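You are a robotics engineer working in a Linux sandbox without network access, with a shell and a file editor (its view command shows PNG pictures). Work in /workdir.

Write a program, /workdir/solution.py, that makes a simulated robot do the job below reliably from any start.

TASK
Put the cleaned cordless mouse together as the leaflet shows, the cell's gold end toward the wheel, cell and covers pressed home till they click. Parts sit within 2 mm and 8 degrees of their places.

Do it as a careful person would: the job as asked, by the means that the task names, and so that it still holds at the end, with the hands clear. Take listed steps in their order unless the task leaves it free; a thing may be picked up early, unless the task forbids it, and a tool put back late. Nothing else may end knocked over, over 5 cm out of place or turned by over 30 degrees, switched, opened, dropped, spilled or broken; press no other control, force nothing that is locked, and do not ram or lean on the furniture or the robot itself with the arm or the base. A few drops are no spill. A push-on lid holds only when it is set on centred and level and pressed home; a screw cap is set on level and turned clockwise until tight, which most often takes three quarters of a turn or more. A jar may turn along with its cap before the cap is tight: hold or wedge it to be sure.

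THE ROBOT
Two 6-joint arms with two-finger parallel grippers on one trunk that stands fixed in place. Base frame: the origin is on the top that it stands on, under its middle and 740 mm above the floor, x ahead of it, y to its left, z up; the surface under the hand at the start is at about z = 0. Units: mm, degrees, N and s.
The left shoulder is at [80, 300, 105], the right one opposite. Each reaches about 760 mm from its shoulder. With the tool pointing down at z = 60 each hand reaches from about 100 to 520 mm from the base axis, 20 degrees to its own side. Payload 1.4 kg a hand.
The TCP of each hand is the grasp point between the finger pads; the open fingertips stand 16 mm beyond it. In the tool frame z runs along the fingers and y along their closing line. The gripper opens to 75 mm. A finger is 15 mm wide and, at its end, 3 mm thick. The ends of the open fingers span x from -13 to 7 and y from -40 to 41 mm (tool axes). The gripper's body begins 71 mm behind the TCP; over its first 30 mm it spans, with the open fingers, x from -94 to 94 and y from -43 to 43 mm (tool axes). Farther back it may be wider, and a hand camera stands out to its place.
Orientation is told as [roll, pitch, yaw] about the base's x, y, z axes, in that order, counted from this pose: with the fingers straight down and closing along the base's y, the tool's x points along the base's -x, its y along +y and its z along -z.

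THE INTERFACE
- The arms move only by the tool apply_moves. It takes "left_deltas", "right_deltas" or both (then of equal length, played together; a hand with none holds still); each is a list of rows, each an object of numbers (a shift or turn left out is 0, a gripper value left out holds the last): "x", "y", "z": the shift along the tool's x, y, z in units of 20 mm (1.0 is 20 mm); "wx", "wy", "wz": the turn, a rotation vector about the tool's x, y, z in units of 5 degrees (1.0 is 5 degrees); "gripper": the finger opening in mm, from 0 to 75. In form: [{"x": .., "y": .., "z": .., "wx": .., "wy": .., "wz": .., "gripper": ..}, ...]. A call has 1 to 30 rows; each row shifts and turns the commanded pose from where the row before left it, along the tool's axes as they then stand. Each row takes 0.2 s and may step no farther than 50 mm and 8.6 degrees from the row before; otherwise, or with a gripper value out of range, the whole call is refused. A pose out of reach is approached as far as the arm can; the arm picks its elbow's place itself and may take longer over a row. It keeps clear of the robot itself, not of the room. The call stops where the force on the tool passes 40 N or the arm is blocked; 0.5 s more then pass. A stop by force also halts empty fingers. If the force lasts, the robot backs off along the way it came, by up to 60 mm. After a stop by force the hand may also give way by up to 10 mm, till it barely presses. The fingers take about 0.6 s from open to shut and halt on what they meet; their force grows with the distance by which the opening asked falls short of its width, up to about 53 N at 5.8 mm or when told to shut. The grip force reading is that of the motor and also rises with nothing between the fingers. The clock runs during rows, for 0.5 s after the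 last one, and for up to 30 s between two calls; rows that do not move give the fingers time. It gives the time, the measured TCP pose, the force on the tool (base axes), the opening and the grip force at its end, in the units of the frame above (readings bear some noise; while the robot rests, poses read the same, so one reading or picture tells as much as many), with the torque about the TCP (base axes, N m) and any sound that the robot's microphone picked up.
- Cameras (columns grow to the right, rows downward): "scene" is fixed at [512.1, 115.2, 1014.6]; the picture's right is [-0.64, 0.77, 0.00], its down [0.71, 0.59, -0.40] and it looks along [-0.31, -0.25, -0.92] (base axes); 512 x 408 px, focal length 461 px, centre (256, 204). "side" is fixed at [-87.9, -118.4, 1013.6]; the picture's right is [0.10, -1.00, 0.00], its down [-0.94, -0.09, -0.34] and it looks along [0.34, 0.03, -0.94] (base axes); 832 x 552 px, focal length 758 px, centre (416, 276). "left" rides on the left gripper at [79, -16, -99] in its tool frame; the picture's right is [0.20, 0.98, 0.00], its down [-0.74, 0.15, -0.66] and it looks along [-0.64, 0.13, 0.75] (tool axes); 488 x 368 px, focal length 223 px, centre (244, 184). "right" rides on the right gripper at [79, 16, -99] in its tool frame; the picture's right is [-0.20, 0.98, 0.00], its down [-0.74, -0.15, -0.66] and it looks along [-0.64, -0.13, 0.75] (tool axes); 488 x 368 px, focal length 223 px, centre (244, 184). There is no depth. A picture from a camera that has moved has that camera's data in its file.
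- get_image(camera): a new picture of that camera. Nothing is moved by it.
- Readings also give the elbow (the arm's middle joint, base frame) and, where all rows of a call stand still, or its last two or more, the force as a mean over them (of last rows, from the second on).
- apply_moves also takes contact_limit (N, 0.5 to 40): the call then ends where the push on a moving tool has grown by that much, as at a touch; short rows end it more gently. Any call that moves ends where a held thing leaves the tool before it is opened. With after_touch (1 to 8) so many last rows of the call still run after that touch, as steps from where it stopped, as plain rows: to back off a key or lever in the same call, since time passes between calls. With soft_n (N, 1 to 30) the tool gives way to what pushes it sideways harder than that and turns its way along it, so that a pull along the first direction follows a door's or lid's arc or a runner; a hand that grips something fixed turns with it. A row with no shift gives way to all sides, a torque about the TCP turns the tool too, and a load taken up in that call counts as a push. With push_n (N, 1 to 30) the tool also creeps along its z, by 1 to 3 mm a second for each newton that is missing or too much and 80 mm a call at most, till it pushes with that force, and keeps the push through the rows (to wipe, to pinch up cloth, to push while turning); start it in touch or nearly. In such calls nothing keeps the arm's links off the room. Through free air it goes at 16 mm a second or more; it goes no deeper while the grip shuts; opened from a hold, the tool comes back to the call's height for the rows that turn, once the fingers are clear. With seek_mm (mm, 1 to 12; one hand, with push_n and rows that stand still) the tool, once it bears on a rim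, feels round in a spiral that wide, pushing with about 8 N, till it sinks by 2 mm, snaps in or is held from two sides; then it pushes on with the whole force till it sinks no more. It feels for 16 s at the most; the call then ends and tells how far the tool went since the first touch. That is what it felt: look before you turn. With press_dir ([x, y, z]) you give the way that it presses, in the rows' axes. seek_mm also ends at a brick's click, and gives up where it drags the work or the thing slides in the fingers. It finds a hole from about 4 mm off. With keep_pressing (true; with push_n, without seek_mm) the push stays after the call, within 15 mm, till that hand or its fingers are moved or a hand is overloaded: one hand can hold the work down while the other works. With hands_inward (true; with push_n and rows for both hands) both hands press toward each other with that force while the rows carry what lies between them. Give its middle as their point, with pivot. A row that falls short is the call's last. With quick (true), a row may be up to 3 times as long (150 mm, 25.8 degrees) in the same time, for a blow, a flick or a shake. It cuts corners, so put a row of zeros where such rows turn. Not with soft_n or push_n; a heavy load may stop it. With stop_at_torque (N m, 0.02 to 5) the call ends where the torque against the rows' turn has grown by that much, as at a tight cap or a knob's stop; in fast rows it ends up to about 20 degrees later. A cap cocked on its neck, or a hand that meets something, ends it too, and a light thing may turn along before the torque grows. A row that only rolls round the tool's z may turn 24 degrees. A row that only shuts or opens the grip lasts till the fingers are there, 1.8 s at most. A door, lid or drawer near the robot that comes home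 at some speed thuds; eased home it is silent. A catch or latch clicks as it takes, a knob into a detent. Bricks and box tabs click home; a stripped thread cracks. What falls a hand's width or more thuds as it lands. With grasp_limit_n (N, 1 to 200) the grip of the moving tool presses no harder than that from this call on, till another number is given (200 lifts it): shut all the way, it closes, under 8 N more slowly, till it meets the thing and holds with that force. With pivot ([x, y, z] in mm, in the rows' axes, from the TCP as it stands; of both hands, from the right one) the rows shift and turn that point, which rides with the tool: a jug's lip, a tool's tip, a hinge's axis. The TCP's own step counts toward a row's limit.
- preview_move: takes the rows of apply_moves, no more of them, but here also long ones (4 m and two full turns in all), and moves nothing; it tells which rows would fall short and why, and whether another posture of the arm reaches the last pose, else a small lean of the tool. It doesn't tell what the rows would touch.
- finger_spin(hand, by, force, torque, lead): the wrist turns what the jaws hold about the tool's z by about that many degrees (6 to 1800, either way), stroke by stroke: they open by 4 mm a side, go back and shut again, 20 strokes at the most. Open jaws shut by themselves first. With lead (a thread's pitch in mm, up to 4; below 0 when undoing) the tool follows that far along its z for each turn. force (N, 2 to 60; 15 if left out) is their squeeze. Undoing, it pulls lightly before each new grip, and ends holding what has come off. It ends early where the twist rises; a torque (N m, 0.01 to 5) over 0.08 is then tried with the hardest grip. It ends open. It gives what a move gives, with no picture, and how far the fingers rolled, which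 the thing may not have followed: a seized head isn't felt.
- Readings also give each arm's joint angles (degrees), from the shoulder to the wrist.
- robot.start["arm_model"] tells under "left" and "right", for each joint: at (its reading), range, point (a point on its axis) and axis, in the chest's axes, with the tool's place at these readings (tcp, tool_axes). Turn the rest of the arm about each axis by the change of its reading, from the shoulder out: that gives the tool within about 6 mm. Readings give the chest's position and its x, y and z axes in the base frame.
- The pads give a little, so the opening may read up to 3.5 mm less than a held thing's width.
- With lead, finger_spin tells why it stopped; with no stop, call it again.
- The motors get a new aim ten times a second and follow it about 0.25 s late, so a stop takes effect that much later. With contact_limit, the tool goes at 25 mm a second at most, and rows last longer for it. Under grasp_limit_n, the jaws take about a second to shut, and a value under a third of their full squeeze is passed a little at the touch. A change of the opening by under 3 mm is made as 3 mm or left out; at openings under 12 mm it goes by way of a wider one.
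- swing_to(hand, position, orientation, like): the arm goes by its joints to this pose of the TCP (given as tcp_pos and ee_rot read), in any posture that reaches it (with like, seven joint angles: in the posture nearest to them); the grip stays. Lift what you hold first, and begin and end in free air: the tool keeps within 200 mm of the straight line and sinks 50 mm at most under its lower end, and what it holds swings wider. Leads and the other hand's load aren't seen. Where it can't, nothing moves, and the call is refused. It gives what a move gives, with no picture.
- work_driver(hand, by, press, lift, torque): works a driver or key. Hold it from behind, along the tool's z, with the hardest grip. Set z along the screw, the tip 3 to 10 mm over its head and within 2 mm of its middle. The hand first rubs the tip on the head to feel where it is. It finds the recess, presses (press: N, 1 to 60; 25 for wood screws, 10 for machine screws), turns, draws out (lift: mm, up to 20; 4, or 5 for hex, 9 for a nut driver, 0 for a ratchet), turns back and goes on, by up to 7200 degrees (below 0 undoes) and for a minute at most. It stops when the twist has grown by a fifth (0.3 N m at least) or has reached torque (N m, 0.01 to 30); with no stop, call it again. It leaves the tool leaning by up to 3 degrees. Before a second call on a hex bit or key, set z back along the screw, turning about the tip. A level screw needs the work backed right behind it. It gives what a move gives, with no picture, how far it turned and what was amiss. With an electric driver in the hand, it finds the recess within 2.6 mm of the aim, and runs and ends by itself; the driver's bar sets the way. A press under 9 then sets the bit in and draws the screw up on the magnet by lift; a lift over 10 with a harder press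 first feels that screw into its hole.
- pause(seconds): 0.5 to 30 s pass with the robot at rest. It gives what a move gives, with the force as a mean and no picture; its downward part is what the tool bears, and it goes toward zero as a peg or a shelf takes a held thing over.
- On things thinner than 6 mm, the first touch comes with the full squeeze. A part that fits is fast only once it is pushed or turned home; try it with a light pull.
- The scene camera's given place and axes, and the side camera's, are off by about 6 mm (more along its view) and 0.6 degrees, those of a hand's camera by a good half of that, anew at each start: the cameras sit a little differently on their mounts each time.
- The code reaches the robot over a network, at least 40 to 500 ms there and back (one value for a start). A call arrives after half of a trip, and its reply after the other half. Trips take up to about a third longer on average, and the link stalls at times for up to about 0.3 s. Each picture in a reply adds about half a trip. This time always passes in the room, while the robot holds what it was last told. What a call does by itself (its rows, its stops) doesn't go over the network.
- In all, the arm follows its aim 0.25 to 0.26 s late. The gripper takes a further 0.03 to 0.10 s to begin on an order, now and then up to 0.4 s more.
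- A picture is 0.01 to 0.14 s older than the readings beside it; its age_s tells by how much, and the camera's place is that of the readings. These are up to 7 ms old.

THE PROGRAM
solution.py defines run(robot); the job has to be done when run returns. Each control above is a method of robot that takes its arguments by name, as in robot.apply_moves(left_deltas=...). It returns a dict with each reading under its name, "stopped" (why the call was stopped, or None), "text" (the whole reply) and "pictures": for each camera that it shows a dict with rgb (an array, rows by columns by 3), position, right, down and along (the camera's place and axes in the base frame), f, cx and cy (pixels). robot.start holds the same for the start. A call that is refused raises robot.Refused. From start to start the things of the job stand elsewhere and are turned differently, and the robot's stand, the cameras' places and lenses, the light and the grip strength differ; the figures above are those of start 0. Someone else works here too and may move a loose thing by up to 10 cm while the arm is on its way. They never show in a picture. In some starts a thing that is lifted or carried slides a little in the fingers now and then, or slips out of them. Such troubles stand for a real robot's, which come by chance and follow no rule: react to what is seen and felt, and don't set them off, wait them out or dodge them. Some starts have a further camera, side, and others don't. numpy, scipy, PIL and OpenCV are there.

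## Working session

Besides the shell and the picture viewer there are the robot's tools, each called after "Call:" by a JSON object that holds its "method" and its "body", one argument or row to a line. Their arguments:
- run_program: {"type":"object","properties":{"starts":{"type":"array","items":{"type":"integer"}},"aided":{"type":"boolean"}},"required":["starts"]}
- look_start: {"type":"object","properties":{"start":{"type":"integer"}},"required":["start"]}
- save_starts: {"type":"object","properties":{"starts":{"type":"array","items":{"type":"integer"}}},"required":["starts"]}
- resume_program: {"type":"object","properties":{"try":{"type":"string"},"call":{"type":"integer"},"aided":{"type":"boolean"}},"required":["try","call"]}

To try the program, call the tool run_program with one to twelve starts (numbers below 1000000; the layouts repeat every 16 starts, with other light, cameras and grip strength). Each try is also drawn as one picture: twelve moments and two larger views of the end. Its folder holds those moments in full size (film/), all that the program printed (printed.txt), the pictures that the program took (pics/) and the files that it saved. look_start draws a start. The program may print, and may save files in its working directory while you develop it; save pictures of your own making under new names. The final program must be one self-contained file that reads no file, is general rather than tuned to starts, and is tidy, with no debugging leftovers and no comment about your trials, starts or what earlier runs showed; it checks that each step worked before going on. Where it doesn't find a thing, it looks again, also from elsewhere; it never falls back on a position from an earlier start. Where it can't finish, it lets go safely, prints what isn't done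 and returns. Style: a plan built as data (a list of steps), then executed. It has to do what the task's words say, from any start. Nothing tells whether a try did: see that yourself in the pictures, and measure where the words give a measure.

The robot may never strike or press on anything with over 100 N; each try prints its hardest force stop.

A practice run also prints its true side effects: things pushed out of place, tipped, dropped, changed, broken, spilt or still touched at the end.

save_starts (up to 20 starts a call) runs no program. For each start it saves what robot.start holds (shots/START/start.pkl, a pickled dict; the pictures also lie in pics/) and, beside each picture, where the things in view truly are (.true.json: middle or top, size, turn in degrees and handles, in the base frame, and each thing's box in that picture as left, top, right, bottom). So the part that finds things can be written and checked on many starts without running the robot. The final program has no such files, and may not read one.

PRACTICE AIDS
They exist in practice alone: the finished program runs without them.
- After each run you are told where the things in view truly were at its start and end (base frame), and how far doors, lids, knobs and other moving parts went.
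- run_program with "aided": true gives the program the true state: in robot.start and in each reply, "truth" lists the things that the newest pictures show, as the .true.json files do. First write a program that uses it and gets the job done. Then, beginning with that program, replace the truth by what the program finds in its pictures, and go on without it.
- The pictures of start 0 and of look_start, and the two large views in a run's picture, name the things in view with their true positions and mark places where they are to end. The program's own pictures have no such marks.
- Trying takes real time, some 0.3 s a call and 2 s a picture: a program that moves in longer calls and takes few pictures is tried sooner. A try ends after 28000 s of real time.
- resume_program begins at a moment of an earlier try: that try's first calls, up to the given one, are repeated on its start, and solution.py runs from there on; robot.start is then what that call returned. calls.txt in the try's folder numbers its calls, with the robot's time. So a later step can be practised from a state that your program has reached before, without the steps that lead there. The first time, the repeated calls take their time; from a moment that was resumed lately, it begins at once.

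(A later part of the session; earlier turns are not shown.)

```bash
cd /workdir/dev; cat p4_*.py
```

```text
# ---------------------------------------------------------------- moving

JOINTS = [0, 1, 3, 4, 5, 6]                               # of the seven readings, those that move
STIFFNESS = np.radians([80, 80, 80, 10, 10, 10]) * 1000   # N mm for each degree off its aim
JERK = np.array([0.12, 0.18, 0.16, 0.15, 0.13, 0.1])      # by how much a joint's slip misses its aim
SUBSETS = np.array(list(itertools.product((False, True), repeat=6)))[1:]

# The left hand as balls (x, y, z, radius): those that stand alone, the pairs on both sides of the
# body, and the pairs on the shut fingers. First its true outline, then the wider one that the robot
# keeps clear of itself.
OUTLINE = ([(80, -16, -100, 26), (-44, 0, -125, 35), (-44, 0, -185, 45), (-89, 0, -76, 6)],
           [(-89, 38, -76, 6), (-45, 38, -76, 6), (2, 38, -76, 6)],
           [(1, 1, 10, 4), (-13, 2, 0, 4), (-25, 4, -13, 5), (-44, 10, -36, 7)])
GUARDED = ([(83, -20, -89, 17), (62, -16, -113, 25), (-44, 0, -125, 35), (-56, 0, -176, 46)],
           [(-2, 55, -62, 15), (-46, 25, -69, 45), (-78, 48, -62, 21)],
           [(0, 0, 7, 11), (0, 8, -30, 13), (-30, 0, -23, 17)])


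class Arm:
    """One arm with its gripper and camera. Its joints stick and slip, so each is aimed past its goal
    by the lag that it has lately shown in that direction."""

    def __init__(self, robot, side):
        self.robot, self.side = robot, side
        self.outward = 1 if side == 'left' else -1
        model = robot.start['arm_model'][side]
        chest = np.array(robot.start['chest position'])
        self.zero, self.limits = np.array(model['at'])[JOINTS], np.array(model['range'])[JOINTS]
        self.points, self.axes = np.array(model['point'])[JOINTS] + chest, unit(np.array(model['axis'])[JOINTS])
        self.flange = pose(Rotation.from_matrix(np.transpose(model['tool_axes'])).as_matrix(), model['tcp'] + chest)
        self.foot = shift(*self.points[0, :2])
        self.skew = np.zeros(3)          # how the hand is turned from its reading, along the arm's heading
        self.lag = np.array([[0.45, 1.15, 0.75, 0.75, 0.8, 0.8], [-0.45, -1.65, -0.7, -1.1, -0.8, -0.9]])
        self.clicks = 0
        self.parked = self.pressing = False
        self.held = self.in_hand = None  # the part in the fingers and its pose in the tool's frame
        self.grip = None                 # the tool's pose in that part's frame, as it was meant to be
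        self.read(robot.start)
        self.aim = self.reading
        self.mount = self.find_mount(robot.start['pictures'][side])

    # ---- its build

    def chain(self, joints):
        """The tool's pose as the robot reads it, and a point and the direction of each joint's axis."""
        link, points, axes = np.eye(4), [], []
        for point, axis, angle in zip(self.points, self.axes, joints - self.zero):
            points.append(apply(link, point))
            axes.append(link[:3, :3] @ axis)
            step = turn(*axis * angle)
            step[:3, 3] = point - step[:3, :3] @ point
            link = link @ step
        return link @ self.flange, np.array(points), np.array(axes)

    def heading(self, joints):
        return turn(*self.axes[0] * joints[0])

    def skewed(self, reading, joints):
        """Where the tool truly is at a reading, as far as that is known."""
        return pose((turn(*apply(self.heading(joints), self.skew)) @ reading)[:3, :3], reading[:3, 3])

    def tool_at(self, joints):
        return self.skewed(self.chain(joints)[0], joints)

    def learn(self, rotation, bodies):
        """Takes in that the hand, and so all that it has just seen, is further turned by this much."""
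        before = self.tool
        self.skew = np.clip(self.skew + apply(self.heading(-self.joints), rotation), -11, 11)
        self.tool = self.skewed(self.reading, self.joints)
        for body in bodies:
            body.pose = self.tool @ inverse(before) @ body.pose

    def jacobian(self, joints):
        """The tool's pose, and its shift and turn for a degree of each joint."""
        tool, points, axes = self.chain(joints)
        return self.skewed(tool, joints), np.vstack([np.radians(np.cross(axes, tool[:3, 3] - points)).T, axes.T])

    def give(self, joints, force):
        """By how much the joints are aimed past a touch to press straight down with a force."""
        return -force * np.degrees(self.jacobian(joints)[1][2]) / STIFFNESS

    def solve(self, goal, joints=None):
        """The joint angles for a pose of the tool, or None."""
        if joints is None:
            x, y, _ = apply(goal, (-44, 0, -166)) - self.points[0]
            heading = np.degrees(np.arctan2(y, x))
            joints = self.zero.copy()
            joints[0] = heading * self.axes[0, 2]
            joints[5] = wrap(yaw_of(goal @ DOWN) - heading) * np.sign(self.axes[5, 2])
        for _ in range(20):
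            tool, jacobian = self.jacobian(joints)
            error = gap(tool, goal)
            if length(error) < 0.01:
                return joints
            step = np.linalg.solve(jacobian.T @ jacobian + 0.002 * np.eye(6), jacobian.T @ error)
            joints = joints + step * min(1, 25 / abs(step).max())
        return None

    def margin(self, joints):
        """How far the joints are from the ends of their ranges."""
        return -np.inf if joints is None else min(*joints - self.limits[:, 0], *self.limits[:, 1] - joints)

    def balls(self, shape, tool, opening):
        """Centres and radii of a shape of the hand; the fingers' come last."""
        single, body, fingers = shape
        pairs = np.vstack([body, np.add(fingers, (0, opening / 2, 0, 0))])
        balls = np.vstack([single, np.hstack([pairs, pairs * (1, -1, 1, 1)]).reshape(-1, 4)])
        return apply(tool, balls[:, :3] * (1, self.outward, 1)), balls[:, 3]

    def own_room(self, joints, opening):
        """The room between the hand and the robot, whose members count as boxes with rounded edges."""
        tool, points, _ = self.chain(joints)
        centres, radii = self.balls(GUARDED, tool, opening)
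        heading, other_foot = self.heading(joints), shift(*self.points[0, :2] * (1, -1))
        members = [(self.foot, (-31, 0, 44), (38, 76, 0), 34), (self.foot, (1, 0, 30), (18, 16, 20), 15),
                   (self.foot @ heading, (8, 0, 106), (18, 0, 6), 37),
                   (shift(*points[1]) @ heading @ turn(y=joints[1]), (0, 0, 117), (19, 22, 143), 7),
                   (np.eye(4), (-12, 0, 16), (0, 0, 21), 61), (np.eye(4), (-4, 0, 300), (4, 2, 300), 4),
                   (other_foot, (-31, 0, 44), (38, 76, 0), 34), (other_foot, (0, 0, 180), (10, 10, 180), 35)]
        return min((length(np.maximum(abs(apply(inverse(frame), centres) - middle) - halves, 0)) - radii).min() - rim
                   for frame, middle, halves, rim in members)

    def room(self, joints, opening, solids, table=False):
        """The room between the hand or forearm and some convex bodies and, but for the fingers, the table."""
        tool, points, _ = self.chain(joints)
        centres, radii = self.balls(OUTLINE, self.skewed(tool, joints), opening)
        least = (centres[:, 2] - radii)[:-2 * len(OUTLINE[2])].min() if table else np.inf
        centres, radii = np.vstack([centres, points[3], (points[2] + points[3]) / 2]), np.r_[radii, 50, 45]
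        for solid in solids:
            outside = apply(inverse(solid.pose), centres) @ solid.model.planes[:, :3].T + solid.model.planes[:, 3]
            least = min(least, (outside.max(1) - radii).min())
        return least

    # ---- talking to the robot

    def read(self, reply):
        rotation = Rotation.from_euler('xyz', reply[self.side + '_ee_rot'], degrees=True).as_matrix()
        self.reading = pose(rotation, reply[self.side + '_tcp_pos']) @ DOWN
        angles = np.array(reply[self.side + '_joint angles'])[JOINTS]
        self.tool = self.skewed(self.reading, angles)
        solved = self.solve(self.tool, angles)
        self.joints = angles if solved is None else solved
        self.opening = reply[self.side + '_grip_width']
        self.bearing = reply[self.side + '_force'][2] > 5.5  # whether the tool presses down on something
        self.clicks += any(sound in str(reply.get('heard')) for sound in ('snap', 'click'))

    @staticmethod
    def row(start, end):
        step = untwist(inverse(start) @ end) / (20, 20, 20, 5, 5, 5)
        return dict(zip(('x', 'y', 'z', 'wx', 'wy', 'wz'), map(float, step)))

    def move(self, rows, **options):
        reply = self.robot.apply_moves(**{self.side + '_deltas': rows}, **options)
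        self.read(reply)
        return reply

    def send(self, rows, **options):
        for first in range(0, len(rows), 30):
            reply = self.move(rows[first:first + 30], **options)
            if reply['stopped'] or 'out of reach' in reply['text']:
                self.regain()
                raise Trouble(f"the {self.side} arm was stopped ({reply['stopped'] or 'out of reach'})")
        if self.held and self.opening < self.held.width - 4.5:
            name, self.held = self.held.name, None
            raise Trouble(f'the {name} slipped out')

    def regain(self):
        """After a stop the arm's aim is not known: lifts the hand and sets the aim anew. A part that
        was being pressed is left where it is."""
        if self.pressing and self.held:
            self.move([{'gripper': float(min(75, self.opening + self.held.slack))}, {}, {}, {}])
            self.held = None
        self.pressing = False
        self.move([self.row(self.reading, shift(z=12) @ self.reading)] * 4 + [{}])
        self.aim = self.reading
        angles = Rotation.from_matrix((self.aim @ DOWN)[:3, :3]).as_euler('xyz', degrees=True)
        try:
            self.robot.swing_to(hand=self.side, position=self.aim[:3, 3].tolist(), orientation=angles.tolist(),
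                                like=np.insert(self.joints, 2, 0).tolist())
        except self.robot.Refused:
            pass
        self.read(self.robot.pause(seconds=1))
        if self.held and self.opening < self.held.width - 4.5:
            self.held = None

    def allows(self, *paths, play=3):
        """Whether the robot lets the arm take these paths in turn and move by some play about their end."""
        poses = [self.aim] + [self.chain(path[k])[0] for path in paths
                              for k in np.unique(np.linspace(0, len(path) - 1, 20).round().astype(int))]
        poses += [shift(play * x, play * y) @ poses[-1] for x, y in ((1, 0), (0, 1), (-1, 0), (0, -1))]
        rows = [self.row(start, end) for start, end in zip(poses, poses[1:])]
        return 'would meet' not in self.robot.preview_move(**{self.side + '_deltas': rows})['text']

    # ---- moves

    def play(self, aims):
        """Gives the motors these joint angles, one after the other."""
        rows = []
        for joints in aims:
            start, goal = self.aim, self.chain(np.clip(joints, *(self.limits + (0.3, -0.3)).T))[0]
            whole = untwist(inverse(start) @ goal)
            count = 1 + int(max(length(whole[:3]) / 48, length(whole[3:]) / 8.3))
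            for k in range(1, count + 1):
                step = start @ twist(whole * k / count)
                rows.append(self.row(self.aim, step))
                self.aim = step
        self.send(rows + [{}])

    def follow(self, path, touching=False):
        """Takes the joints along a path, with their lag made up for."""
        start = before = self.joints
        lead, way, aims = self.lag.mean(0), np.zeros(6), []
        for joints in path:
            way = np.where(abs(joints - before) > 0.01, np.sign(joints - before), way)
            lead = np.where(way > 0, self.lag[0], np.where(way < 0, self.lag[1], lead))
            if not aims:
                aims += [before + 0.8 * lead] * 2
            aims.append(joints + lead)
            before = joints
        self.parked = False
        self.play(aims)
        if not touching and not self.bearing:
            moving = np.flatnonzero((way != 0) & (way * (path[-1] - start) > 0))
            change = np.clip(path[-1] - self.joints, -0.8, 0.8)
            self.lag[(way[moving] < 0).astype(int), moving] += 0.45 * change[moving]
            self.lag = np.clip(self.lag, [[-0.3], [-3]], [[3], [0.3]])

    def line(self, goal, step=6):
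        """The joints' path that takes the tool straight to a pose, or as far as their ranges allow."""
        whole, joints, path = untwist(inverse(self.tool) @ goal), self.joints, []
        count = 2 + int(max(length(whole[:3]) / step, length(whole[3:]) / 4))
        for k in range(1, count + 1):
            joints = self.solve(self.tool @ twist(whole * k / count), joints)
            if self.margin(joints) < min(0, self.margin(self.joints)):
                break
            path.append(joints)
        return path or [self.joints]

    def reaches(self, goal):
        path = self.line(goal)
        return length(gap(self.tool_at(path[-1]), goal)) < 1 and self.allows(path)

    def settle(self, goal, tolerance):
        """Brings the tool to a pose within a tolerance (shifts and turns along the base's axes).
        Every joint that moves slips by chance, so the last steps are made with as few as will do.
        If the tool comes to bear on something, it stays above that; gives by how much the pose was raised."""
        height = goal[2, 3]
        if length(gap(self.tool, goal)[:3]) > 6:
            self.follow(self.line(goal))
        for _ in range(7):
            if self.bearing:
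                self.ease()
                goal = shift(z=max(0, self.tool[2, 3] + 1.5 - goal[2, 3])) @ goal
            if (abs(gap(self.tool, goal)) < tolerance).all():
                break
            effect = self.jacobian(self.joints)[1] / np.array(tolerance)[:, None]
            wanted = effect @ (self.line(goal)[-1] - self.joints)
            steps = [np.linalg.lstsq(effect * subset, wanted, rcond=None)[0] * subset for subset in SUBSETS]
            misses = [((effect @ step - wanted) ** 2).sum() + ((effect * JERK * subset) ** 2).sum()
                      for step, subset in zip(steps, SUBSETS)]
            self.follow([self.joints + steps[np.argmin(misses)]])
        return goal[2, 3] - height

    def ease(self):
        """Stops pushing against whatever the tool touches."""
        self.play([self.joints])

    def lower(self, goal, step=2):
        """Goes slowly toward a pose that lies beyond a touch."""
        self.follow(self.line(goal, step), touching=True)
        self.ease()

    def lean(self, force):
        """Pushes straight down with a force on what the tool touches, if the robot allows, then eases off."""
        give = self.give(self.joints, force)
        start = self.joints + np.where(give > 0, self.lag[0], self.lag[1]) * np.minimum(abs(give), 1)
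        aims = [start + give * share for share in (0.15, 0.3, 0.5, 0.7, 0.85, 1, 1, 1)]
        if self.allows(aims, play=0):
            self.pressing = True
            self.play(aims)
            self.play([self.joints + give * share for share in (0.6, 0.3, 0.1, 0)])
            self.pressing = False

    def rise(self, height):
        self.follow(self.line(shift(z=height) @ self.tool))

    def fingers(self, opening, squeeze=200):
        self.send([{'gripper': float(opening)}] + [{}] * 3, grasp_limit_n=squeeze)

    # ---- its camera

    def look(self, past_held=True):
        """A picture of the hand's camera, in which the fingers, and unless told otherwise the
        part that they hold, count as standing in the way."""
        picture = self.robot.get_image(camera=self.side)['pictures'][self.side]
        blockers = [Body(finger_model(self.opening), self.tool)]
        if self.held and past_held:
            blockers.append(Body(self.held.model, self.tool @ self.in_hand))
        return Shot(picture, self.tool @ self.mount, blockers)

    def find_mount(self, picture):
        """Where the camera sits on the hand, from how it sees the open fingers."""
        told = inverse(self.tool) @ Shot.told_camera(picture)
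        shot, model = Shot(picture, told, background=BRIGHT), finger_model(self.opening, -40)
        trials = [Body(model, shift(z=z), np.array([4, 4, 4, 0.2, 0.2, 0.2])) for z in range(-12, 13, 4)]
        for fingers in trials:
            shot.slide(fingers, 14)
            shot.fit([fingers], (6, 5, 4, 3, 3, 3))
        fingers = max(trials, key=lambda trial: trial.fit)
        note('mount', self.side, fingers.fit, -fingers.pose[:3, 3])
        return inverse(fingers.pose) @ told if fingers.fit > 0.45 else told
```

```bash
cd /workdir/dev; sed -n 1,420p p5_job.py
```

```text
# ---------------------------------------------------------------- the job

HOVER = 45          # height over a grip or a seat at which the hand arrives
CRUISE = 88         # height of the tool on its way across the table
REGRIP = 60         # the effort that it is worth to save setting a thing down and taking it anew
ATTEMPTS = 7        # at each step of the plan
PITCHES = (0, 10, -10, 19, -19, 27, -27, 34, -34, 39)
NUDGES = (0, 1.5, -1.5, 3, -3)      # offsets along the mouse with which a part is offered, one after the other
FORCES = (9, 17, 27)                # with which it is pressed, till it clicks
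# Turns (about the closing line, about the fingers) by which a part may have slid in the grip.
SLIDES = [(sign * swing, sign * yaw) for swing, yaw in ((12, 0), (0, 12), (25, 0), (0, 24), (40, 0), (55, 0), (70, 0), (85, 0))
          for sign in (1, -1)]


def nearby(place, other):
    off = gap(levelled(place), levelled(other))
    return length(off[:2]) < 35 and abs(off[5]) < 18


def within(off, across, height, angle):
    return length(off[:2]) < across and abs(off[2]) < height and length(off[3:]) < angle


def by_cost(options):
    """Pairs of a cost and an option, the cheapest first, without those that are out of the question."""
    return sorted((pair for pair in options if pair[0] < np.inf), key=lambda pair: pair[0])


def cheapest(options, extra, count=1):
    """Those few of the pairs of a cost and an option that are cheapest once an extra cost is added."""
    best = []
    for cost, option in by_cost(options):
        if len(best) == count and cost > best[-1][0] - 4:
            break
        best = by_cost(best + [(cost + extra(option), option)])[:count]
    return best


class Bench:
    """The two arms, and what is known about the things on the table."""

    def __init__(self, robot):
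        self.robot = robot
        self.arms = [Arm(robot, side) for side in ('left', 'right')]
        self.parts = {part.name: part for part in PARTS}    # each as it lies now
        self.places = {}                # where the mouse and the parts on the table were last seen
        self.inside = {}                # the parts that lie in the mouse, with their poses in the shell
        self.taken = np.zeros((0, 2))   # points of the table on which something lies
        self.leaflet = []               # its body, once it has been seen
        self.misses = Counter()         # how often a hand did not find a thing where it was thought to be
        self.blame = Counter()          # extra effort for ways to hold a part that have gone wrong
        self.lifts = Counter()          # corrections to the height of each hand's grip on each part
        self.trying = None              # the part and the way to hold it that were chosen last
        self.clicks_before = 0          # heard before the present step

    @property
    def mouse(self):
        return self.parts[MOUSE.name]

    def clicked(self):
        return sum(arm.clicks for arm in self.arms) > self.clicks_before

    def begin_step(self):
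        self.clicks_before = sum(arm.clicks for arm in self.arms)
        self.misses.clear()

    def shun(self):
        """Makes the way that was tried last, and less so those like it, dearer."""
        if self.trying:
            name, way = self.trying
            self.blame.update({(name, way): 18, (name, way.arm, way.side): 12})
            self.trying = None

    def lies_inside(self, name, place):
        """Notes a part's pose in the shell, or with None that it is no longer there."""
        self.places.pop(name, None)
        self.inside = {each: lie for each, lie in {**self.inside, name: place}.items() if lie is not None}
        pieces = sum((moved(self.parts[each].model.pieces, lie) for each, lie in self.inside.items()), MOUSE.model.pieces)
        self.parts[MOUSE.name] = replace(MOUSE, model=Model(pieces))

    def carrier(self, part):
        """The thing on the table by which a part is followed, and the part's pose in its frame."""
        if part.name not in self.inside:
            return self.parts[part.name], np.eye(4)
        return self.mouse, levelled(self.inside[part.name])

    # ---- getting about

    def effort(self, arm, tool, opening, things=(), force=0):
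        """How awkward it is for an arm to come down among some things to a pose of the tool, and to
        press there with a force; infinite if it cannot."""
        low = arm.solve(tool)
        high = arm.solve(shift(z=HOVER) @ tool, low) if arm.margin(low) > 3 else None
        margin = min(arm.margin(low), arm.margin(high))
        if margin < 3:
            return np.inf
        postures = [low, (low + high) / 2, high] + ([low + arm.give(low, force)] if force else [])
        own = min(arm.own_room(joints, opening) for joints in postures)
        room = min(arm.room(joints, opening, self.leaflet, table=True) for joints in (low, high))
        if room < 8 or own < -7 or arm.margin(postures[-1]) < 0:
            return np.inf
        return (2 * max(0, 13 - margin) + max(0, 30 - room) / 2 + 1.2 * max(0, 30 - own)
                + 2.5 * max(0, 14 - arm.room(low, opening, things)) + max(0, low[1] - 30) / 5)

    def routes(self, arm, goal):
        """Joint paths to a pose that keep clear of the room and the robot, the directest first."""
        def own_room(joints):
            return arm.own_room(joints, arm.opening) if arm.margin(joints) > 1 else -np.inf

        def clearances(joints):
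            return arm.room(joints, arm.opening, self.leaflet, table=True), own_room(joints), arm.tool_at(joints)[2, 3]

        def raised(joints):
            tool = arm.tool_at(joints)
            higher = (arm.solve(shift(z=lift) @ tool, joints) for lift in np.arange(CRUISE - tool[2, 3], 0, -10))
            return next((each for each in higher if own_room(each) > min(5, own_room(joints))), joints)

        def way_out(joints):
            stops = [joints, raised(joints)]
            if own_room(stops[-1]) < 20:
                tool = arm.tool_at(stops[-1])
                steps = [shift(*apply(turn(z=angle), (45, 0, 0))) for angle in range(0, 360, 30)]
                aside = max([stops[-1]] + [arm.solve(step @ tool, stops[-1]) for step in steps], key=own_room)
                stops += [aside, raised(aside)]
            return stops

        def leg(start, end):
            tools = [arm.tool_at(start + (end - start) * share) for share in np.linspace(0, 1, 5)]
            steps = sum(max(length(gap(a, b)[:3]) / 28, length(gap(a, b)[3:]) / 5) for a, b in zip(tools, tools[1:]))
            shares = np.linspace(0, np.pi, int(steps) + 4)[1:]
            return [start + (end - start) * (1 - np.cos(share)) / 2 for share in shares] if steps > 0.05 else []

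        def through(stops):
            return sum((leg(a, b) for a, b in zip(stops, stops[1:])), [])

        end = arm.solve(goal)
        if arm.margin(end) < 0:
            return
        leaving, arriving = way_out(arm.joints), way_out(end)[::-1]
        first, last = leaving[-1], arriving[0]
        folded = [arm.solve(arm.foot @ shift(radius, 0, 110) @ DOWN) for radius in (250, 330)]
        detours = [[]] + [[np.r_[heading, middle[1:5], roll] for heading, roll in stops] for middle in folded
                          for stops in ([(last[0], last[5])], [(first[0], first[5])],
                                        [(first[0], first[5]), (last[0], last[5])],
                                        [(first[0], first[5]), (0, first[5]), (0, last[5]), (last[0], last[5])])]
        least = np.min([(13, 12, CRUISE), clearances(first), clearances(last)], axis=0) - (1, 4, 14)
        for detour in detours:
            across = through([first, *detour, last])
            if all((clearances(joints) > least).all() for joints in across):
                yield through(leaving) + across + through(arriving) + [end]

    def travel(self, arm, goal, height=HOVER):
        """Takes one hand to some height over a pose, with the other arm out of its way.
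        Gives False if there is no way there, or none from there down to the pose."""
        for other in self.arms:
            if other is not arm:
                self.park(other)
        for path in itertools.islice(self.routes(arm, shift(z=height) @ goal), 3):
            low = arm.solve(goal, path[-1])
            if arm.margin(low) > 0 and arm.allows(path, np.linspace(path[-1], low, 5)):
                arm.follow(path)
                return True
        return False

    def park(self, arm):
        """Swings an arm aside; if it holds something, only as far as the table is watched."""
        if arm.parked:
            return
        for path in self.routes(arm, arm.foot @ turn(z=(15 if arm.held else 85) * arm.outward) @ shift(230, 0, 120) @ DOWN):
            if arm.allows(path):
                arm.follow(path)
                arm.parked = not arm.held
                return
        arm.regain()
        raise Trouble(f'the {arm.side} arm finds no way to its rest')

    # ---- finding things

    def lies(self, name):
        return [part for part in PARTS + OTHER_LIES if part.name == name and part is not MOUSE] or [self.mouse]

    def lost(self):
        """The names of the things whose whereabouts are not known."""
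        held = [arm.held.name for arm in self.arms if arm.held]
        return [name for name in self.parts if name not in (*self.places, *self.inside, *held)]

    def pick_out(self, shot, name, count):
        """The best match for a thing, however it lies, anywhere in a picture but on another thing."""
        def unclaimed(spot):
            return all(length(spot - place[:2, 3]) > 0.7 * self.parts[other].radius
                       for other, place in self.places.items() if other != name)

        matches = [shot.find(part, filter(unclaimed, shot.spots(part, count))) for part in self.lies(name)]
        return best_of(match._replace(score=match.score - 0.03 * (match.part in OTHER_LIES)) for match in matches)

    def found(self, match):
        self.parts[match.part.name] = match.part
        self.places[match.part.name] = match.part.on_table(match.body.pose)

    def survey(self, name=None):
        """Finds the free table and all lost things in a picture of the whole scene; the named
        thing, if need be, in one from the side."""
        for arm in self.arms:
            self.park(arm)
        for camera in ('scene', 'side'):
            if camera == 'side' and not (name in self.lost() and camera in self.robot.start['pictures']):
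                break
            shot = Shot(self.robot.get_image(camera=camera)['pictures'][camera])
            if camera == 'scene':
                self.leaflet = find_leaflet(shot) or self.leaflet
                grid = lattice(WORK_X[::2], WORK_Y[::2], [6])[:, :, 0]
                self.taken = grid[shot.read(1 - shot.occupied, grid) < 0.4][:, :2]
            for body in self.leaflet:
                shot.hide(body)
            for each in self.lost():
                match = self.pick_out(shot, each, 6)
                note('survey', camera, each, match.part in OTHER_LIES, match.score, match.body and match.body.pose, shot=shot, bodies=[match.body])
                if match.score > 0.6:
                    self.found(match)

    def rummage(self, name):
        """Looks with a hand's camera whether a part lies in the mouse or close by it."""
        if name == MOUSE.name:
            return
        arm = self.go_to(self.mouse, {way: effort + abs(way.pitch - 19) for way, effort in self.picking(self.mouse).items()}).arm
        shot = arm.look()
        mouse = shot.find_near(self.mouse, self.places[MOUSE.name])
        note('rummage', mouse.score, mouse.body.fit, mouse.body.pose, shot=shot, bodies=[mouse.body])
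        if mouse.score < 0.4:
            self.places.pop(MOUSE.name)
            return
        shot.absorb(mouse.body)
        matches = []
        for part, height in itertools.product(self.lies(name), (2, 14)):
            raised = replace(part, rest=part.rest + mouse.body.pose[2, 3] + height)
            spots = [spot for spot in shot.spots(raised, 5) if length(spot - mouse.body.pose[:2, 3]) < 110]
            matches.append(shot.find(raised, spots, tilt=12)._replace(part=part))
        score, body, part = best_of(matches)
        note('rummaged', name, part in OTHER_LIES, score, body and body.fit, body and inverse(mouse.body.pose) @ body.pose, shot=shot, bodies=[mouse.body, body])
        if score > 0.5 and body.fit > 0.3:
            self.parts[name] = part
            self.examine(arm, part, mouse.body, [inverse(mouse.body.pose) @ body.pose] + part.seats)

    def search(self, name):
        """Looks over the table with the hands' cameras, from place to place."""
        for arm in self.arms:
            for heading, radius in ((-45, 200), (-45, 330), (0, 260), (0, 170), (-75, 270), (40, 190)):
                view = arm.foot @ turn(z=heading * arm.outward) @ shift(radius, 0, 140) @ DOWN @ turn(y=25)
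                if name in self.lost() and self.effort(arm, view, arm.opening) < np.inf and self.travel(arm, view, 0):
                    match = self.pick_out(arm.look(), name, 4)
                    note('search', name, match.score, match.body and match.body.pose)
                    if match.score > 0.62 and match.body.fit > 0.4:
                        self.found(match)

    def locate(self, name):
        """A thing's pose; it is looked for if that is not known."""
        looks = [self.survey] + ([] if any(arm.held for arm in self.arms) else [self.rummage]) + [self.search]
        first = self.misses[name] // 2 % len(looks)
        for look in looks[first:] + looks[:first]:
            if name in self.lost():
                look(name)
        if name in self.lost():
            raise Trouble(f'the {name} was not found')
        if name in self.inside:
            return self.locate(MOUSE.name) @ levelled(self.inside[name])
        return self.places[name]

    # ---- measuring with a hand's camera

    @staticmethod
    def level(arm, part, *bodies):
        """The first body lies flat on the table, so any tilt that it shows is the hand's own."""
        if bodies[0].fit > 0.5:
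            axis = bodies[0].pose[:3, 2 if part.spin is None else part.spin]
            share = 1 if part.spin is None else -0.6 * axis[2]
            arm.learn(share * np.degrees(np.cross(axis, (0, 0, 1))), bodies)

    def spot(self, arm, thing):
        """Looks for a thing from over its place. Gives its body, or None if it lies elsewhere or otherwise."""
        expected = self.places.pop(thing.name)
        for lift in (0, 60):
            if lift:
                arm.rise(lift)
            shot = arm.look()
            match = shot.find_near(thing, expected)
            if match.score < 0.7:
                match = best_of([match, self.pick_out(shot, thing.name, 4)])
            score, body, part = match
            note('spot', thing.name, part in OTHER_LIES, score, body and body.fit, body and body.pose, shot=shot, bodies=[body])
            if score > 0.58 and body.fit > 0.4:
                self.level(arm, part, body)
                there = part is thing and nearby(expected, body.pose)
                if there and part.spin is None and part.radius > 15:
                    arm.learn((0, 0, 0.6 * wrap(yaw_of(expected) - yaw_of(body.pose))), [body])
                self.found(match)
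                return body if there else None
        self.misses[thing.name] += 1
        return None

    def track(self, arm, thing, body):
        """The body of a thing on the table once more, after a short move of the hand."""
        shot = arm.look()
        body = Body(thing.model, levelled(body.pose), thing.spread(3, 3, 4, 1.5, 1.5, 3), levelled(body.pose))
        score = shot.slide(body, 8)
        shot.fit([body])
        note('track', thing.name, score, body.fit, untwist(inverse(body.expected) @ body.pose), shot=shot, bodies=[body])
        if body.fit < 0.25 or score < 0.45:
            self.places.pop(thing.name)
            raise Trouble(f'the {thing.name} was lost from view')
        self.level(arm, thing, body)
        return body

    def feel(self, arm, *behind):
        """Measures how the part lies in the fingers; it may have slid or swung."""
        part, shot = arm.held, arm.look(False)
        shot.blockers += behind

        def trial(swing, yaw):
            place = arm.tool @ shift(z=12) @ turn(y=swing, z=yaw) @ shift(z=-12) @ arm.in_hand
            body = Body(part.model, place, part.spread(1, 3, 3, 6, 2, 3), place)
            shot.slide(body, 8, behind)
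            shot.fit([body])
            return Match(shot.rate(body, behind) - abs(swing + yaw) / 1000, body, part)

        best = trial(0, 0)
        if best.score < 0.68 and part is not WHEEL:
            best = best_of([best] + [trial(*slide) for slide in SLIDES])
        note('feel', best.score, best.body.fit, untwist(inverse(arm.tool @ arm.in_hand) @ best.body.pose), shot=shot, bodies=[best.body])
        if best.score < 0.45:
            if part is WHEEL:  # it may be all but hidden
                return
            raise Trouble(f'the {part.name} lies badly in the fingers')
        arm.in_hand = inverse(arm.tool) @ best.body.pose
        off = untwist(inverse(arm.in_hand) @ inverse(arm.grip))
        if length(off[:3]) > 7 or abs(off[3]) > 14:
            raise Trouble(f'the {part.name} has slid in the fingers')

    def watch(self, arm, mouse, touching=False):
        """Measures the mouse and the part in the fingers in one picture. Gives the mouse's body."""
        part, shot = arm.held, arm.look(False)
        held = Body(part.model, arm.tool @ arm.in_hand, part.spread(0.5, 1, 1, 2 + 3 * touching, 1, 1.5))
        mouse = Body(mouse.model, levelled(mouse.pose), np.array([2, 2, 2, 1, 1, 1.5]))
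        held.expected, mouse.expected = held.pose, mouse.pose
        shot.slide(held, 3, [mouse])
        shot.slide(mouse, 8, [held])
        shot.fit([mouse, held])
        note('watch', (mouse.fit, held.fit), untwist(inverse(mouse.expected) @ mouse.pose), untwist(inverse(held.expected) @ held.pose), shot=shot, bodies=[mouse, held])
        if mouse.fit < 0.3:
            self.places.pop(MOUSE.name)
            raise Trouble('the mouse was lost from view')
        if not touching:
            self.level(arm, self.mouse, mouse, held)
        arm.in_hand = inverse(arm.tool) @ held.pose
        self.places[MOUSE.name] = MOUSE.on_table(mouse.pose)
        if held.fit < 0.45 and part is not WHEEL:
            self.feel(arm, mouse)
        return mouse

    def examine(self, arm, part, mouse, guesses):
        """Measures and notes how a part lies in or by the mouse, given guesses at its pose in the shell."""
        shot, matches = arm.look(), []
        for guess in guesses:
            shell = Body(mouse.model, levelled(mouse.pose), np.array([3, 3, 3, 1.5, 1.5, 2]))
            shot.slide(shell, 8, [Body(part.model, shell.pose @ guess)])
            body = Body(part.model, shell.pose @ guess, part.spread(1.5, 1.5, 1.5, 4, 4, 4))
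            shot.fit([shell, body])
            matches.append((shot.rate(body, [shell]), shell, body))
        score, shell, body = max(matches, key=lambda match: match[0])
        lie = inverse(shell.pose) @ body.pose
        note('examine', part.name, [m[0] for m in matches], gap(self.nearest_seat(part, lie), lie), shell.fit, body.fit, shot=shot, bodies=[shell, body])
        self.lies_inside(part.name, None)
        self.places[MOUSE.name] = MOUSE.on_table(shell.pose)
        if score > 0.5 and lie[2, 3] > part.rest + 2.5:
            self.lies_inside(part.name, lie)
        elif score > 0.5:
            self.places[part.name] = part.on_table(body.pose)

    @staticmethod
    def nearest_seat(part, lie):
        return min(part.seats, key=lambda seat: length(gap(seat, lie)))

    def seated(self, name):
        """Whether a part lies in its seat or, if it has to be pressed, squarely over it."""
        part, lie = self.parts[name], self.inside.get(name)
        limits = (2.8, 4.5, 7) if part.clicks else (2, 2.3, 5)
        return lie is not None and within(gap(self.nearest_seat(part, lie), lie), *limits)

    # ---- choosing grips

    def ways(self, part):
        return [Way(*way) for way in itertools.product(self.arms, (1, -1), PITCHES, part.slants)]

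    def things_but(self, *names):
        """Boxes round the other things on the table."""
        return [Body(self.parts[name].bounds, place) for name, place in self.places.items() if name not in names]

    def efforts(self, part, places, ways, in_mouse=False, force=0):
        """For each way to hold a part, the effort of holding it at the easiest of these places."""
        things = self.things_but(part.name, in_mouse and MOUSE.name)
        return {way: self.blame[part.name, way] + self.blame[part.name, way.arm, way.side]
                + min(self.effort(way.arm, place @ part.hold(way), part.opening(way), things, force) for place in places)
                for way in ways}

    def picking(self, part, force=0):
        """For each way to hold a part, the effort of taking it so."""
        efforts = self.efforts(part, [self.locate(part.name)], self.ways(part), part.name in self.inside, force)
        return {way: efforts[way] + abs(way.pitch) / 3 + min(way.pitch, 0) ** 2 / 50 + abs(way.slant) * 0.8
                for way in efforts}

    def placing(self, part, mouse):
        """For each way to hold a part, the effort of fitting it so into a mouse that lies there."""
        least, best, most = part.pitches
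        pitches = {way: pitch_of(part.seats[0] @ part.hold(way)) for way in self.ways(part) if not way.slant}
        ways = [way for way in pitches if least < pitches[way] < most]
        efforts = self.efforts(part, [mouse @ seat for seat in part.seats], ways, True, FORCES[-1] * part.clicks)
        return {way: efforts[way] + min(abs(pitches[way] - best) * 1.3, 30) + max(0, -part.view * way.side) for way in ways}

    def free_places(self, part, yaws):
        """Poses on the free table between the arms, the roomiest first, with a cost for each."""
        rim = part.model.points[ConvexHull(part.model.points[:, :2]).vertices]
```

```bash
cd /workdir/dev; sed -n '421,$p' p5_job.py; cat p9_dev.py
```

```text
        rim = np.vstack([rim, rim / 2, (0, 0, 0)])
        tree, spots = cKDTree(np.vstack([self.taken_but_for(part), (0, 0)])), []
        for x, y, yaw in itertools.product(range(170, 360, 20), range(-200, 201, 20), yaws):
            place = flat(x, y, part.rest, yaw)
            room = tree.query(apply(place, rim)[:, :2])[0].min()
            if room > 18:
                spots.append((2 * max(0, 42 - room) + length(place[:2, 3] - (230, 0)) / 10, place))
        return by_cost(spots)

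    def taken_but_for(self, part):
        """The points of the table that are taken by other things than this part."""
        if part.name not in self.places:
            return self.taken
        return self.taken[length(self.taken - self.places[part.name][:2, 3]) > 1.4 * part.radius + 18]

    # ---- taking up and setting down

    def go_to(self, part, costs):
        """Takes a hand over a part, for the cheapest way to hold it that the robot allows. Gives that way."""
        place = self.locate(part.name)
        for way in sorted((way for way in costs if costs[way] < np.inf), key=costs.get)[:20]:
            if abs(way.arm.opening - part.opening(way)) > 3:
                way.arm.fingers(part.opening(way))
            if self.travel(way.arm, place @ part.hold(way), HOVER + 10):
                note('go to', part.name, way.arm.side, *way[1:], costs[way])
                self.trying = (part.name, way)
                return way
        raise Trouble(f'no hand reaches the {part.name}')

    def home_in(self, part, way, stages):
        """Steers the hand by its camera to heights over its hold on a part, each within a tolerance.
        Gives the part's pose, or None if it turns out that the hold has to be chosen anew."""
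        arm, (thing, lie) = way.arm, self.carrier(part)
        body = self.spot(arm, thing)
        if body is None:
            self.taken = np.zeros((0, 2))
            return None
        if not arm.reaches(levelled(body.pose) @ lie @ part.hold(way)):
            self.shun()
            return None
        for height, tolerance in stages:
            raised = 0
            for attempt in range(5):
                goal = shift(z=height + raised) @ levelled(body.pose) @ lie @ part.hold(way)
                misses = abs(gap(arm.tool, goal)) / tolerance
                note('near', gap(arm.tool, goal))
                if attempt and misses.max() < 1.2 + 0.25 * attempt:
                    break
                raised += arm.settle(goal, tolerance)
                body = self.track(arm, thing, body)
            if raised > 4 or misses.max() > 3:
                arm.rise(HOVER)
                raise Trouble(f'the fingers do not get to the {part.name}')
        return levelled(body.pose) @ lie

    def take(self, part, costs):
        """Takes a part up in the cheapest way that the robot allows. Gives that way, or None if it has to
        be chosen anew."""
        way = self.go_to(part, costs)
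        arm, grip, lift = way.arm, part.hold(way), self.lifts[way.arm, part.name]
        place = self.home_in(part, way, [(part.top - part.grip[2] + 8, (2.5, 2.5, 4, 3, 3, 3)),
                                         (lift, (1.3, 1.3, 1.1, 2.5, 2.5, 2.5))])
        if place is None:
            return None
        offset = (inverse(place) @ arm.tool @ inverse(grip))[:3, 3]
        arm.fingers(0, part.squeeze)
        note('gripped', arm.opening, arm.skew)
        if not part.width - 4.5 < arm.opening < part.width + 2.5 + abs(way.slant) / 6:
            self.lifts[arm, part.name] += 2.5 if arm.opening > part.width else -2.5
            arm.fingers(max(arm.opening + 4, part.opening(way)))
            arm.rise(HOVER)
            raise Trouble(f'the grip on the {part.name} failed')
        self.taken = self.taken_but_for(part)
        if part.name in self.inside:
            self.lies_inside(part.name, None)
        self.places.pop(part.name, None)
        arm.held, arm.grip = part, part.hold(way._replace(slant=0))
        arm.in_hand = inverse(arm.grip) @ shift(0, -offset[1], -offset[2])
        arm.rise(HOVER - 15)
        self.feel(arm)
        return way

    @staticmethod
    def let_go(arm):
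        part, arm.held = arm.held, None
        arm.fingers(min(75, max(arm.opening, part.width) + part.slack))
        arm.rise(HOVER - 5)

    def set_down(self, arm, places):
        """Puts what the hand holds on the table, at one of these places, each given with its cost."""
        part, things = arm.held, self.things_but()
        swing = untwist(arm.grip @ arm.in_hand)[3]
        lie = turn(x=swing - np.clip(swing, -20, 20))
        hold = shift(z=-apply(lie, part.model.points)[:, 2].min() - part.rest) @ lie @ inverse(arm.in_hand)
        for _, place in cheapest(places, lambda at: self.effort(arm, at @ hold, arm.opening + part.slack, things), 6):
            if self.travel(arm, place @ hold, 25):
                note('set down', part.name, place)
                arm.lower(shift(z=-6) @ place @ hold, 3)
                self.places[part.name] = place
                self.taken = np.vstack([self.taken, apply(place, part.model.points)[:, :2]])
                return self.let_go(arm)
        raise Trouble(f'there is no place for the {part.name}')

    def move(self, part, places):
        """Lays a part at one of these places, each given with its cost, unless it turns out not to lie
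        where it was seen. Gives whether it did."""
        def laying(way):
            square = way._replace(slant=0)
            best = cheapest(places, lambda place: self.efforts(part, [place], [square])[square])
            return best[0][0] - places[0][0] if best else np.inf

        picking = by_cost((effort, way) for way, effort in self.picking(part).items())
        way = self.take(part, {way: cost for cost, way in cheapest(picking[:20], laying, 5)})
        if way:
            self.set_down(way.arm, places)
        return way is not None

    def bring(self, name):
        """Takes a part with a grip in which it can be fitted, laying it otherwise first if need be."""
        for _ in range(6):
            self.locate(name)
            part = self.parts[name]
            placing, picking = self.placing(part, self.locate(MOUSE.name)), self.picking(part)
            costs = {way: picking[way] + placing[way] + 2 * way.arm.parked for way in placing}
            best = min(placing, key=placing.get)
            note('bring', name, min(costs.values()), placing[best])
            if placing[best] > 1.5 * REGRIP and name not in self.inside and self.set_out(MOUSE.name):
                continue
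            if min(costs.values()) > placing[best] + REGRIP + self.blame[name, best.arm, best.side]:
                self.move(part, by_cost((cost + 2 * min(self.efforts(part, [place], [best])[best], REGRIP), place)
                                        for cost, place in self.room_for(part, range(0, 360, 30))[:240]))
            else:
                way = self.take(part, costs)
                if way:
                    return way
        raise Trouble(f'there is no grip in which the {name} can be fitted')

    def room_for(self, part, yaws):
        """The free places for a part; the scene is looked at first if something has been moved."""
        if not len(self.taken):
            self.survey()
        return self.free_places(part, yaws)

    # ---- putting a part in

    def carry(self, way):
        """Takes the held part over its seat. Gives the mouse's body and the seat."""
        arm, part = way.arm, way.arm.held
        for _ in range(4):
            place, force = self.locate(MOUSE.name), FORCES[-1] * part.clicks
            goals = [place @ seat @ inverse(arm.in_hand) for seat in part.seats]
            efforts = [self.effort(arm, goal, arm.opening, force=force) for goal in goals]
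            best = np.argmin(efforts)
            if efforts[best] > 1.5 * REGRIP or not self.travel(arm, goals[best]):
                raise Trouble(f'the {part.name} needs another grip')
            mouse = self.spot(arm, self.mouse)
            if mouse:
                self.feel(arm, mouse)
                return mouse, part.seats[best]
            self.taken = np.zeros((0, 2))
        raise Trouble('the mouse does not lie still')

    @staticmethod
    def held_in(arm, mouse):
        """The held part's pose in the shell."""
        return inverse(mouse.pose) @ arm.tool @ arm.in_hand

    def insert(self, arm, mouse, seat, nudge):
        """Lowers the held part into its seat, station by station, and presses it if it is one that
        clicks. Gives the mouse's body and whether the part may be let go."""
        part = arm.held
        for number, (offset, height, tolerance) in enumerate(part.way_in):
            if number:
                arm.rise(height - gap(seat, self.held_in(arm, mouse))[2])
                mouse = self.watch(arm, mouse)
            for attempt in range(7):
                goal = levelled(mouse.pose) @ shift(0, offset + nudge, height) @ seat
                off = gap(arm.tool @ arm.in_hand, goal)
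                note('station', height, off)
                if (attempt or number) and within(off, tolerance * (1 + attempt / 8), 2.5, 2.5):
                    break
                arm.settle(goal @ inverse(arm.in_hand), (0.55 * tolerance, 0.55 * tolerance, 1.5, 1.2, 1.2, 0.9))
                mouse = self.watch(arm, mouse)
            if not within(off, tolerance + 2, 6, 6):
                return mouse, False
        arm.lower(shift(*off[:2], off[2] - height - 4) @ arm.tool)
        for force in (0, *FORCES) if part.clicks else (0,):
            if force:
                arm.lean(force)
            if self.clicked():
                note('clicked', force)
                return mouse, True
            mouse = self.watch(arm, mouse, touching=True)
            off = gap(seat, self.held_in(arm, mouse))
            note('down', force, off)
            if not within(off, 3.5, 7 if part.clicks else 3.5, 8):
                return mouse, False
        return mouse, within(off, 2.5, 4, 6)

    def put_in(self, name):
        """Fetches a part, lets it go in its seat and looks how it lies there."""
        way = self.bring(name)
        arm, part = way.arm, way.arm.held
        mouse, seat = self.carry(way)
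        for nudge in NUDGES:
            mouse, home = self.insert(arm, mouse, seat, nudge)
            lie = self.held_in(arm, mouse)
            if home:
                self.let_go(arm)
                return self.examine(arm, part, mouse, [seat, lie])
            arm.rise(max(8, part.way_in[0][1] + 4 - gap(seat, lie)[2]))
            mouse = self.watch(arm, mouse)
            self.feel(arm, mouse)
        raise Trouble(f'the {name} does not go home')

    def press(self, name):
        """Presses on top of a part that lies in its seat, with the fingertips."""
        part = self.parts[name]
        top = replace(part, grip=(0, part.grip[1] / 3, part.top), slants=(0,))
        way = self.go_to(top, {way: effort + abs(way.pitch) for way, effort in self.picking(top, FORCES[-1]).items()})
        arm = way.arm
        arm.fingers(part.thumb, 15)
        if self.home_in(top, way, [(9, (0.9, 0.9, 2, 2, 2, 4))]) is None:
            return
        arm.lower(shift(z=-16) @ arm.tool)
        for force in (*FORCES, FORCES[-1] + 5):
            if not self.clicked():
                arm.lean(force)
        note('pressed', self.clicked())
        arm.rise(HOVER - 15)

    # ---- the steps

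    def set_out(self, name):
        """Lays the mouse where the hands can work on it, unless it lies well enough. Gives whether it did."""
        def awkwardness(place):
            return sum(min(40, max(self.effort(arm, place @ shift(0, y, 14) @ MOUSE.hold(Way(arm, side, 0, 0)), 60, force=20)
                                   for y in (-18, 34))) for arm in self.arms for side in (1, -1))

        def toil(place):
            return sum(min(effort + min(picking[way], REGRIP) for way, effort in self.placing(part, place).items())
                       for part, picking in pickings.items())

        for _ in range(4):
            present = self.locate(name)
            pickings = {part: self.picking(part) for part in self.parts.values()
                        if part.name in self.places and part is not self.mouse}
            spots = self.room_for(self.mouse, range(45, 136, 15))[:70]
            spots = by_cost(((cost + awkwardness(place)) / 2, place) for cost, place in spots)
            spots = [(cost, place @ turn(z=yaw)) for cost, place in spots for yaw in (0, 180)]
            best = by_cost((cost + toil(place), place) for cost, place in spots[:6])
            note('set out', toil(present), best[:2])
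            if not best or toil(present) < best[0][0] + REGRIP / 2:
                return False
            if self.move(self.mouse, best + [(cost + best[-1][0], place) for cost, place in spots[6:]]):
                return True
        raise Trouble('the mouse does not lie still')

    def fit(self, name):
        """Puts a part into its seat in the mouse, and presses it home if it is one that clicks."""
        if not self.clicked():
            self.locate(name)
            if not self.seated(name):
                self.put_in(name)
        if self.parts[name].clicks and self.seated(name) and not self.clicked():
            self.press(name)
        part = self.parts[name]
        if not (self.clicked() if part.clicks else self.seated(name)):
            raise Trouble(f'the {name} is not home')
        self.lies_inside(name, self.nearest_seat(part, self.inside.get(name, np.eye(4))))

    def free_hands(self):
        """Puts down whatever a hand holds, on the free table near it."""
        for arm in self.arms:
            if arm.held:
                part, here = arm.held, levelled(arm.tool @ arm.in_hand)
                self.survey()
                spots = self.free_places(part, yaw_of(here) + np.array([0, 40, -40, 80, -80]))
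                self.set_down(arm, [(cost + length(gap(here, place)) / 10, place) for cost, place in spots])

    def withdraw(self, _):
        """Takes both arms well clear of the mouse."""
        for arm in self.arms:
            self.park(arm)

    def carry_out(self, step, name):
        """Tries a step of the plan until it has worked. Gives None, or what went wrong last."""
        self.begin_step()
        for _ in range(ATTEMPTS):
            try:
                self.free_hands()
                step(self, name)
                return None
            except (Trouble, self.robot.Refused) as trouble:
                note('TROUBLE', trouble)
                self.shun()
                reason = str(trouble)
        return reason


PLAN = [('lay the shell within easy reach', Bench.set_out, 'mouse'),
        ('seat the board on its pins', Bench.fit, 'board'),
        ('drop the wheel into its forks', Bench.fit, 'wheel'),
        ('press the cell in, gold end toward the wheel', Bench.fit, 'cell'),
        ('press the button cover on', Bench.fit, 'button cover'),
        ('press the palm cover on', Bench.fit, 'palm cover')]


def run(robot):
    bench = Bench(robot)
    for number, (_, step, name) in enumerate(PLAN):
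        reason = bench.carry_out(step, name)
        if reason and step is not Bench.set_out:
            print(f'Gave up: {reason}. Not done:', '; '.join(words for words, _, _ in PLAN[number:]))
            break
    reason = bench.carry_out(Bench.withdraw, None)
    if reason:
        print(f'The hands are not clear: {reason}.')




# ---- development only
import pickle, time, traceback
CALLS, NOTES = [], []
def _fmt(a):
    if isinstance(a, np.ndarray) and a.shape == (4, 4): return f'<{a[0,3]:.1f} {a[1,3]:.1f} {a[2,3]:.1f} yaw {yaw_of(a):.1f} tilt {np.degrees(np.arccos(np.clip(a[2,2],-1,1))):.1f}>'
    if isinstance(a, np.ndarray): return '[' + ' '.join(f'{x:.1f}' for x in a.ravel()) + ']'
    if isinstance(a, (float, np.floating)): return f'{a:.2f}'
    if isinstance(a, (tuple, list)): return '(' + ' '.join(map(_fmt, a)) + ')'
    return str(a)
def note(*args, shot=None, bodies=()):
    text = f'{len(CALLS)} ' + ' '.join(map(_fmt, args))
    entry = dict(text=text, call=len(CALLS), kind=args[0])
    if shot is not None:
        pic = max([i for i, c in enumerate(CALLS) if c[0] == 'get_image'], default=None)
        pack = lambda bs: [(b.model.pieces, b.pose.copy(), b.spread, b.expected) for b in bs if b is not None]
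        entry.update(pic=pic, camera=shot.camera, blockers=pack(shot.blockers), bodies=pack(bodies))
    NOTES.append(entry)
class Recorder:
    def __init__(self, robot): self._r = robot; self.start = robot.start; self.Refused = robot.Refused
    def __getattr__(self, name):
        def call(**kw):
            try: reply = getattr(self._r, name)(**kw)
            except self._r.Refused as e:
                CALLS.append((name, kw, ('refused', str(e)))); raise
            CALLS.append((name, kw, reply)); return reply
        return call
_run = run
def run(robot):
    t = time.process_time()
    try: _run(Recorder(robot))
    except Exception: note('CRASH', traceback.format_exc()); print(traceback.format_exc()[-600:])
    note('cpu', time.process_time() - t)
    open('notes.txt', 'w').write('\n'.join(n['text'] for n in NOTES) + '\n')
    pickle.dump((robot.start, CALLS, NOTES), open('log.pkl', 'wb'))
```

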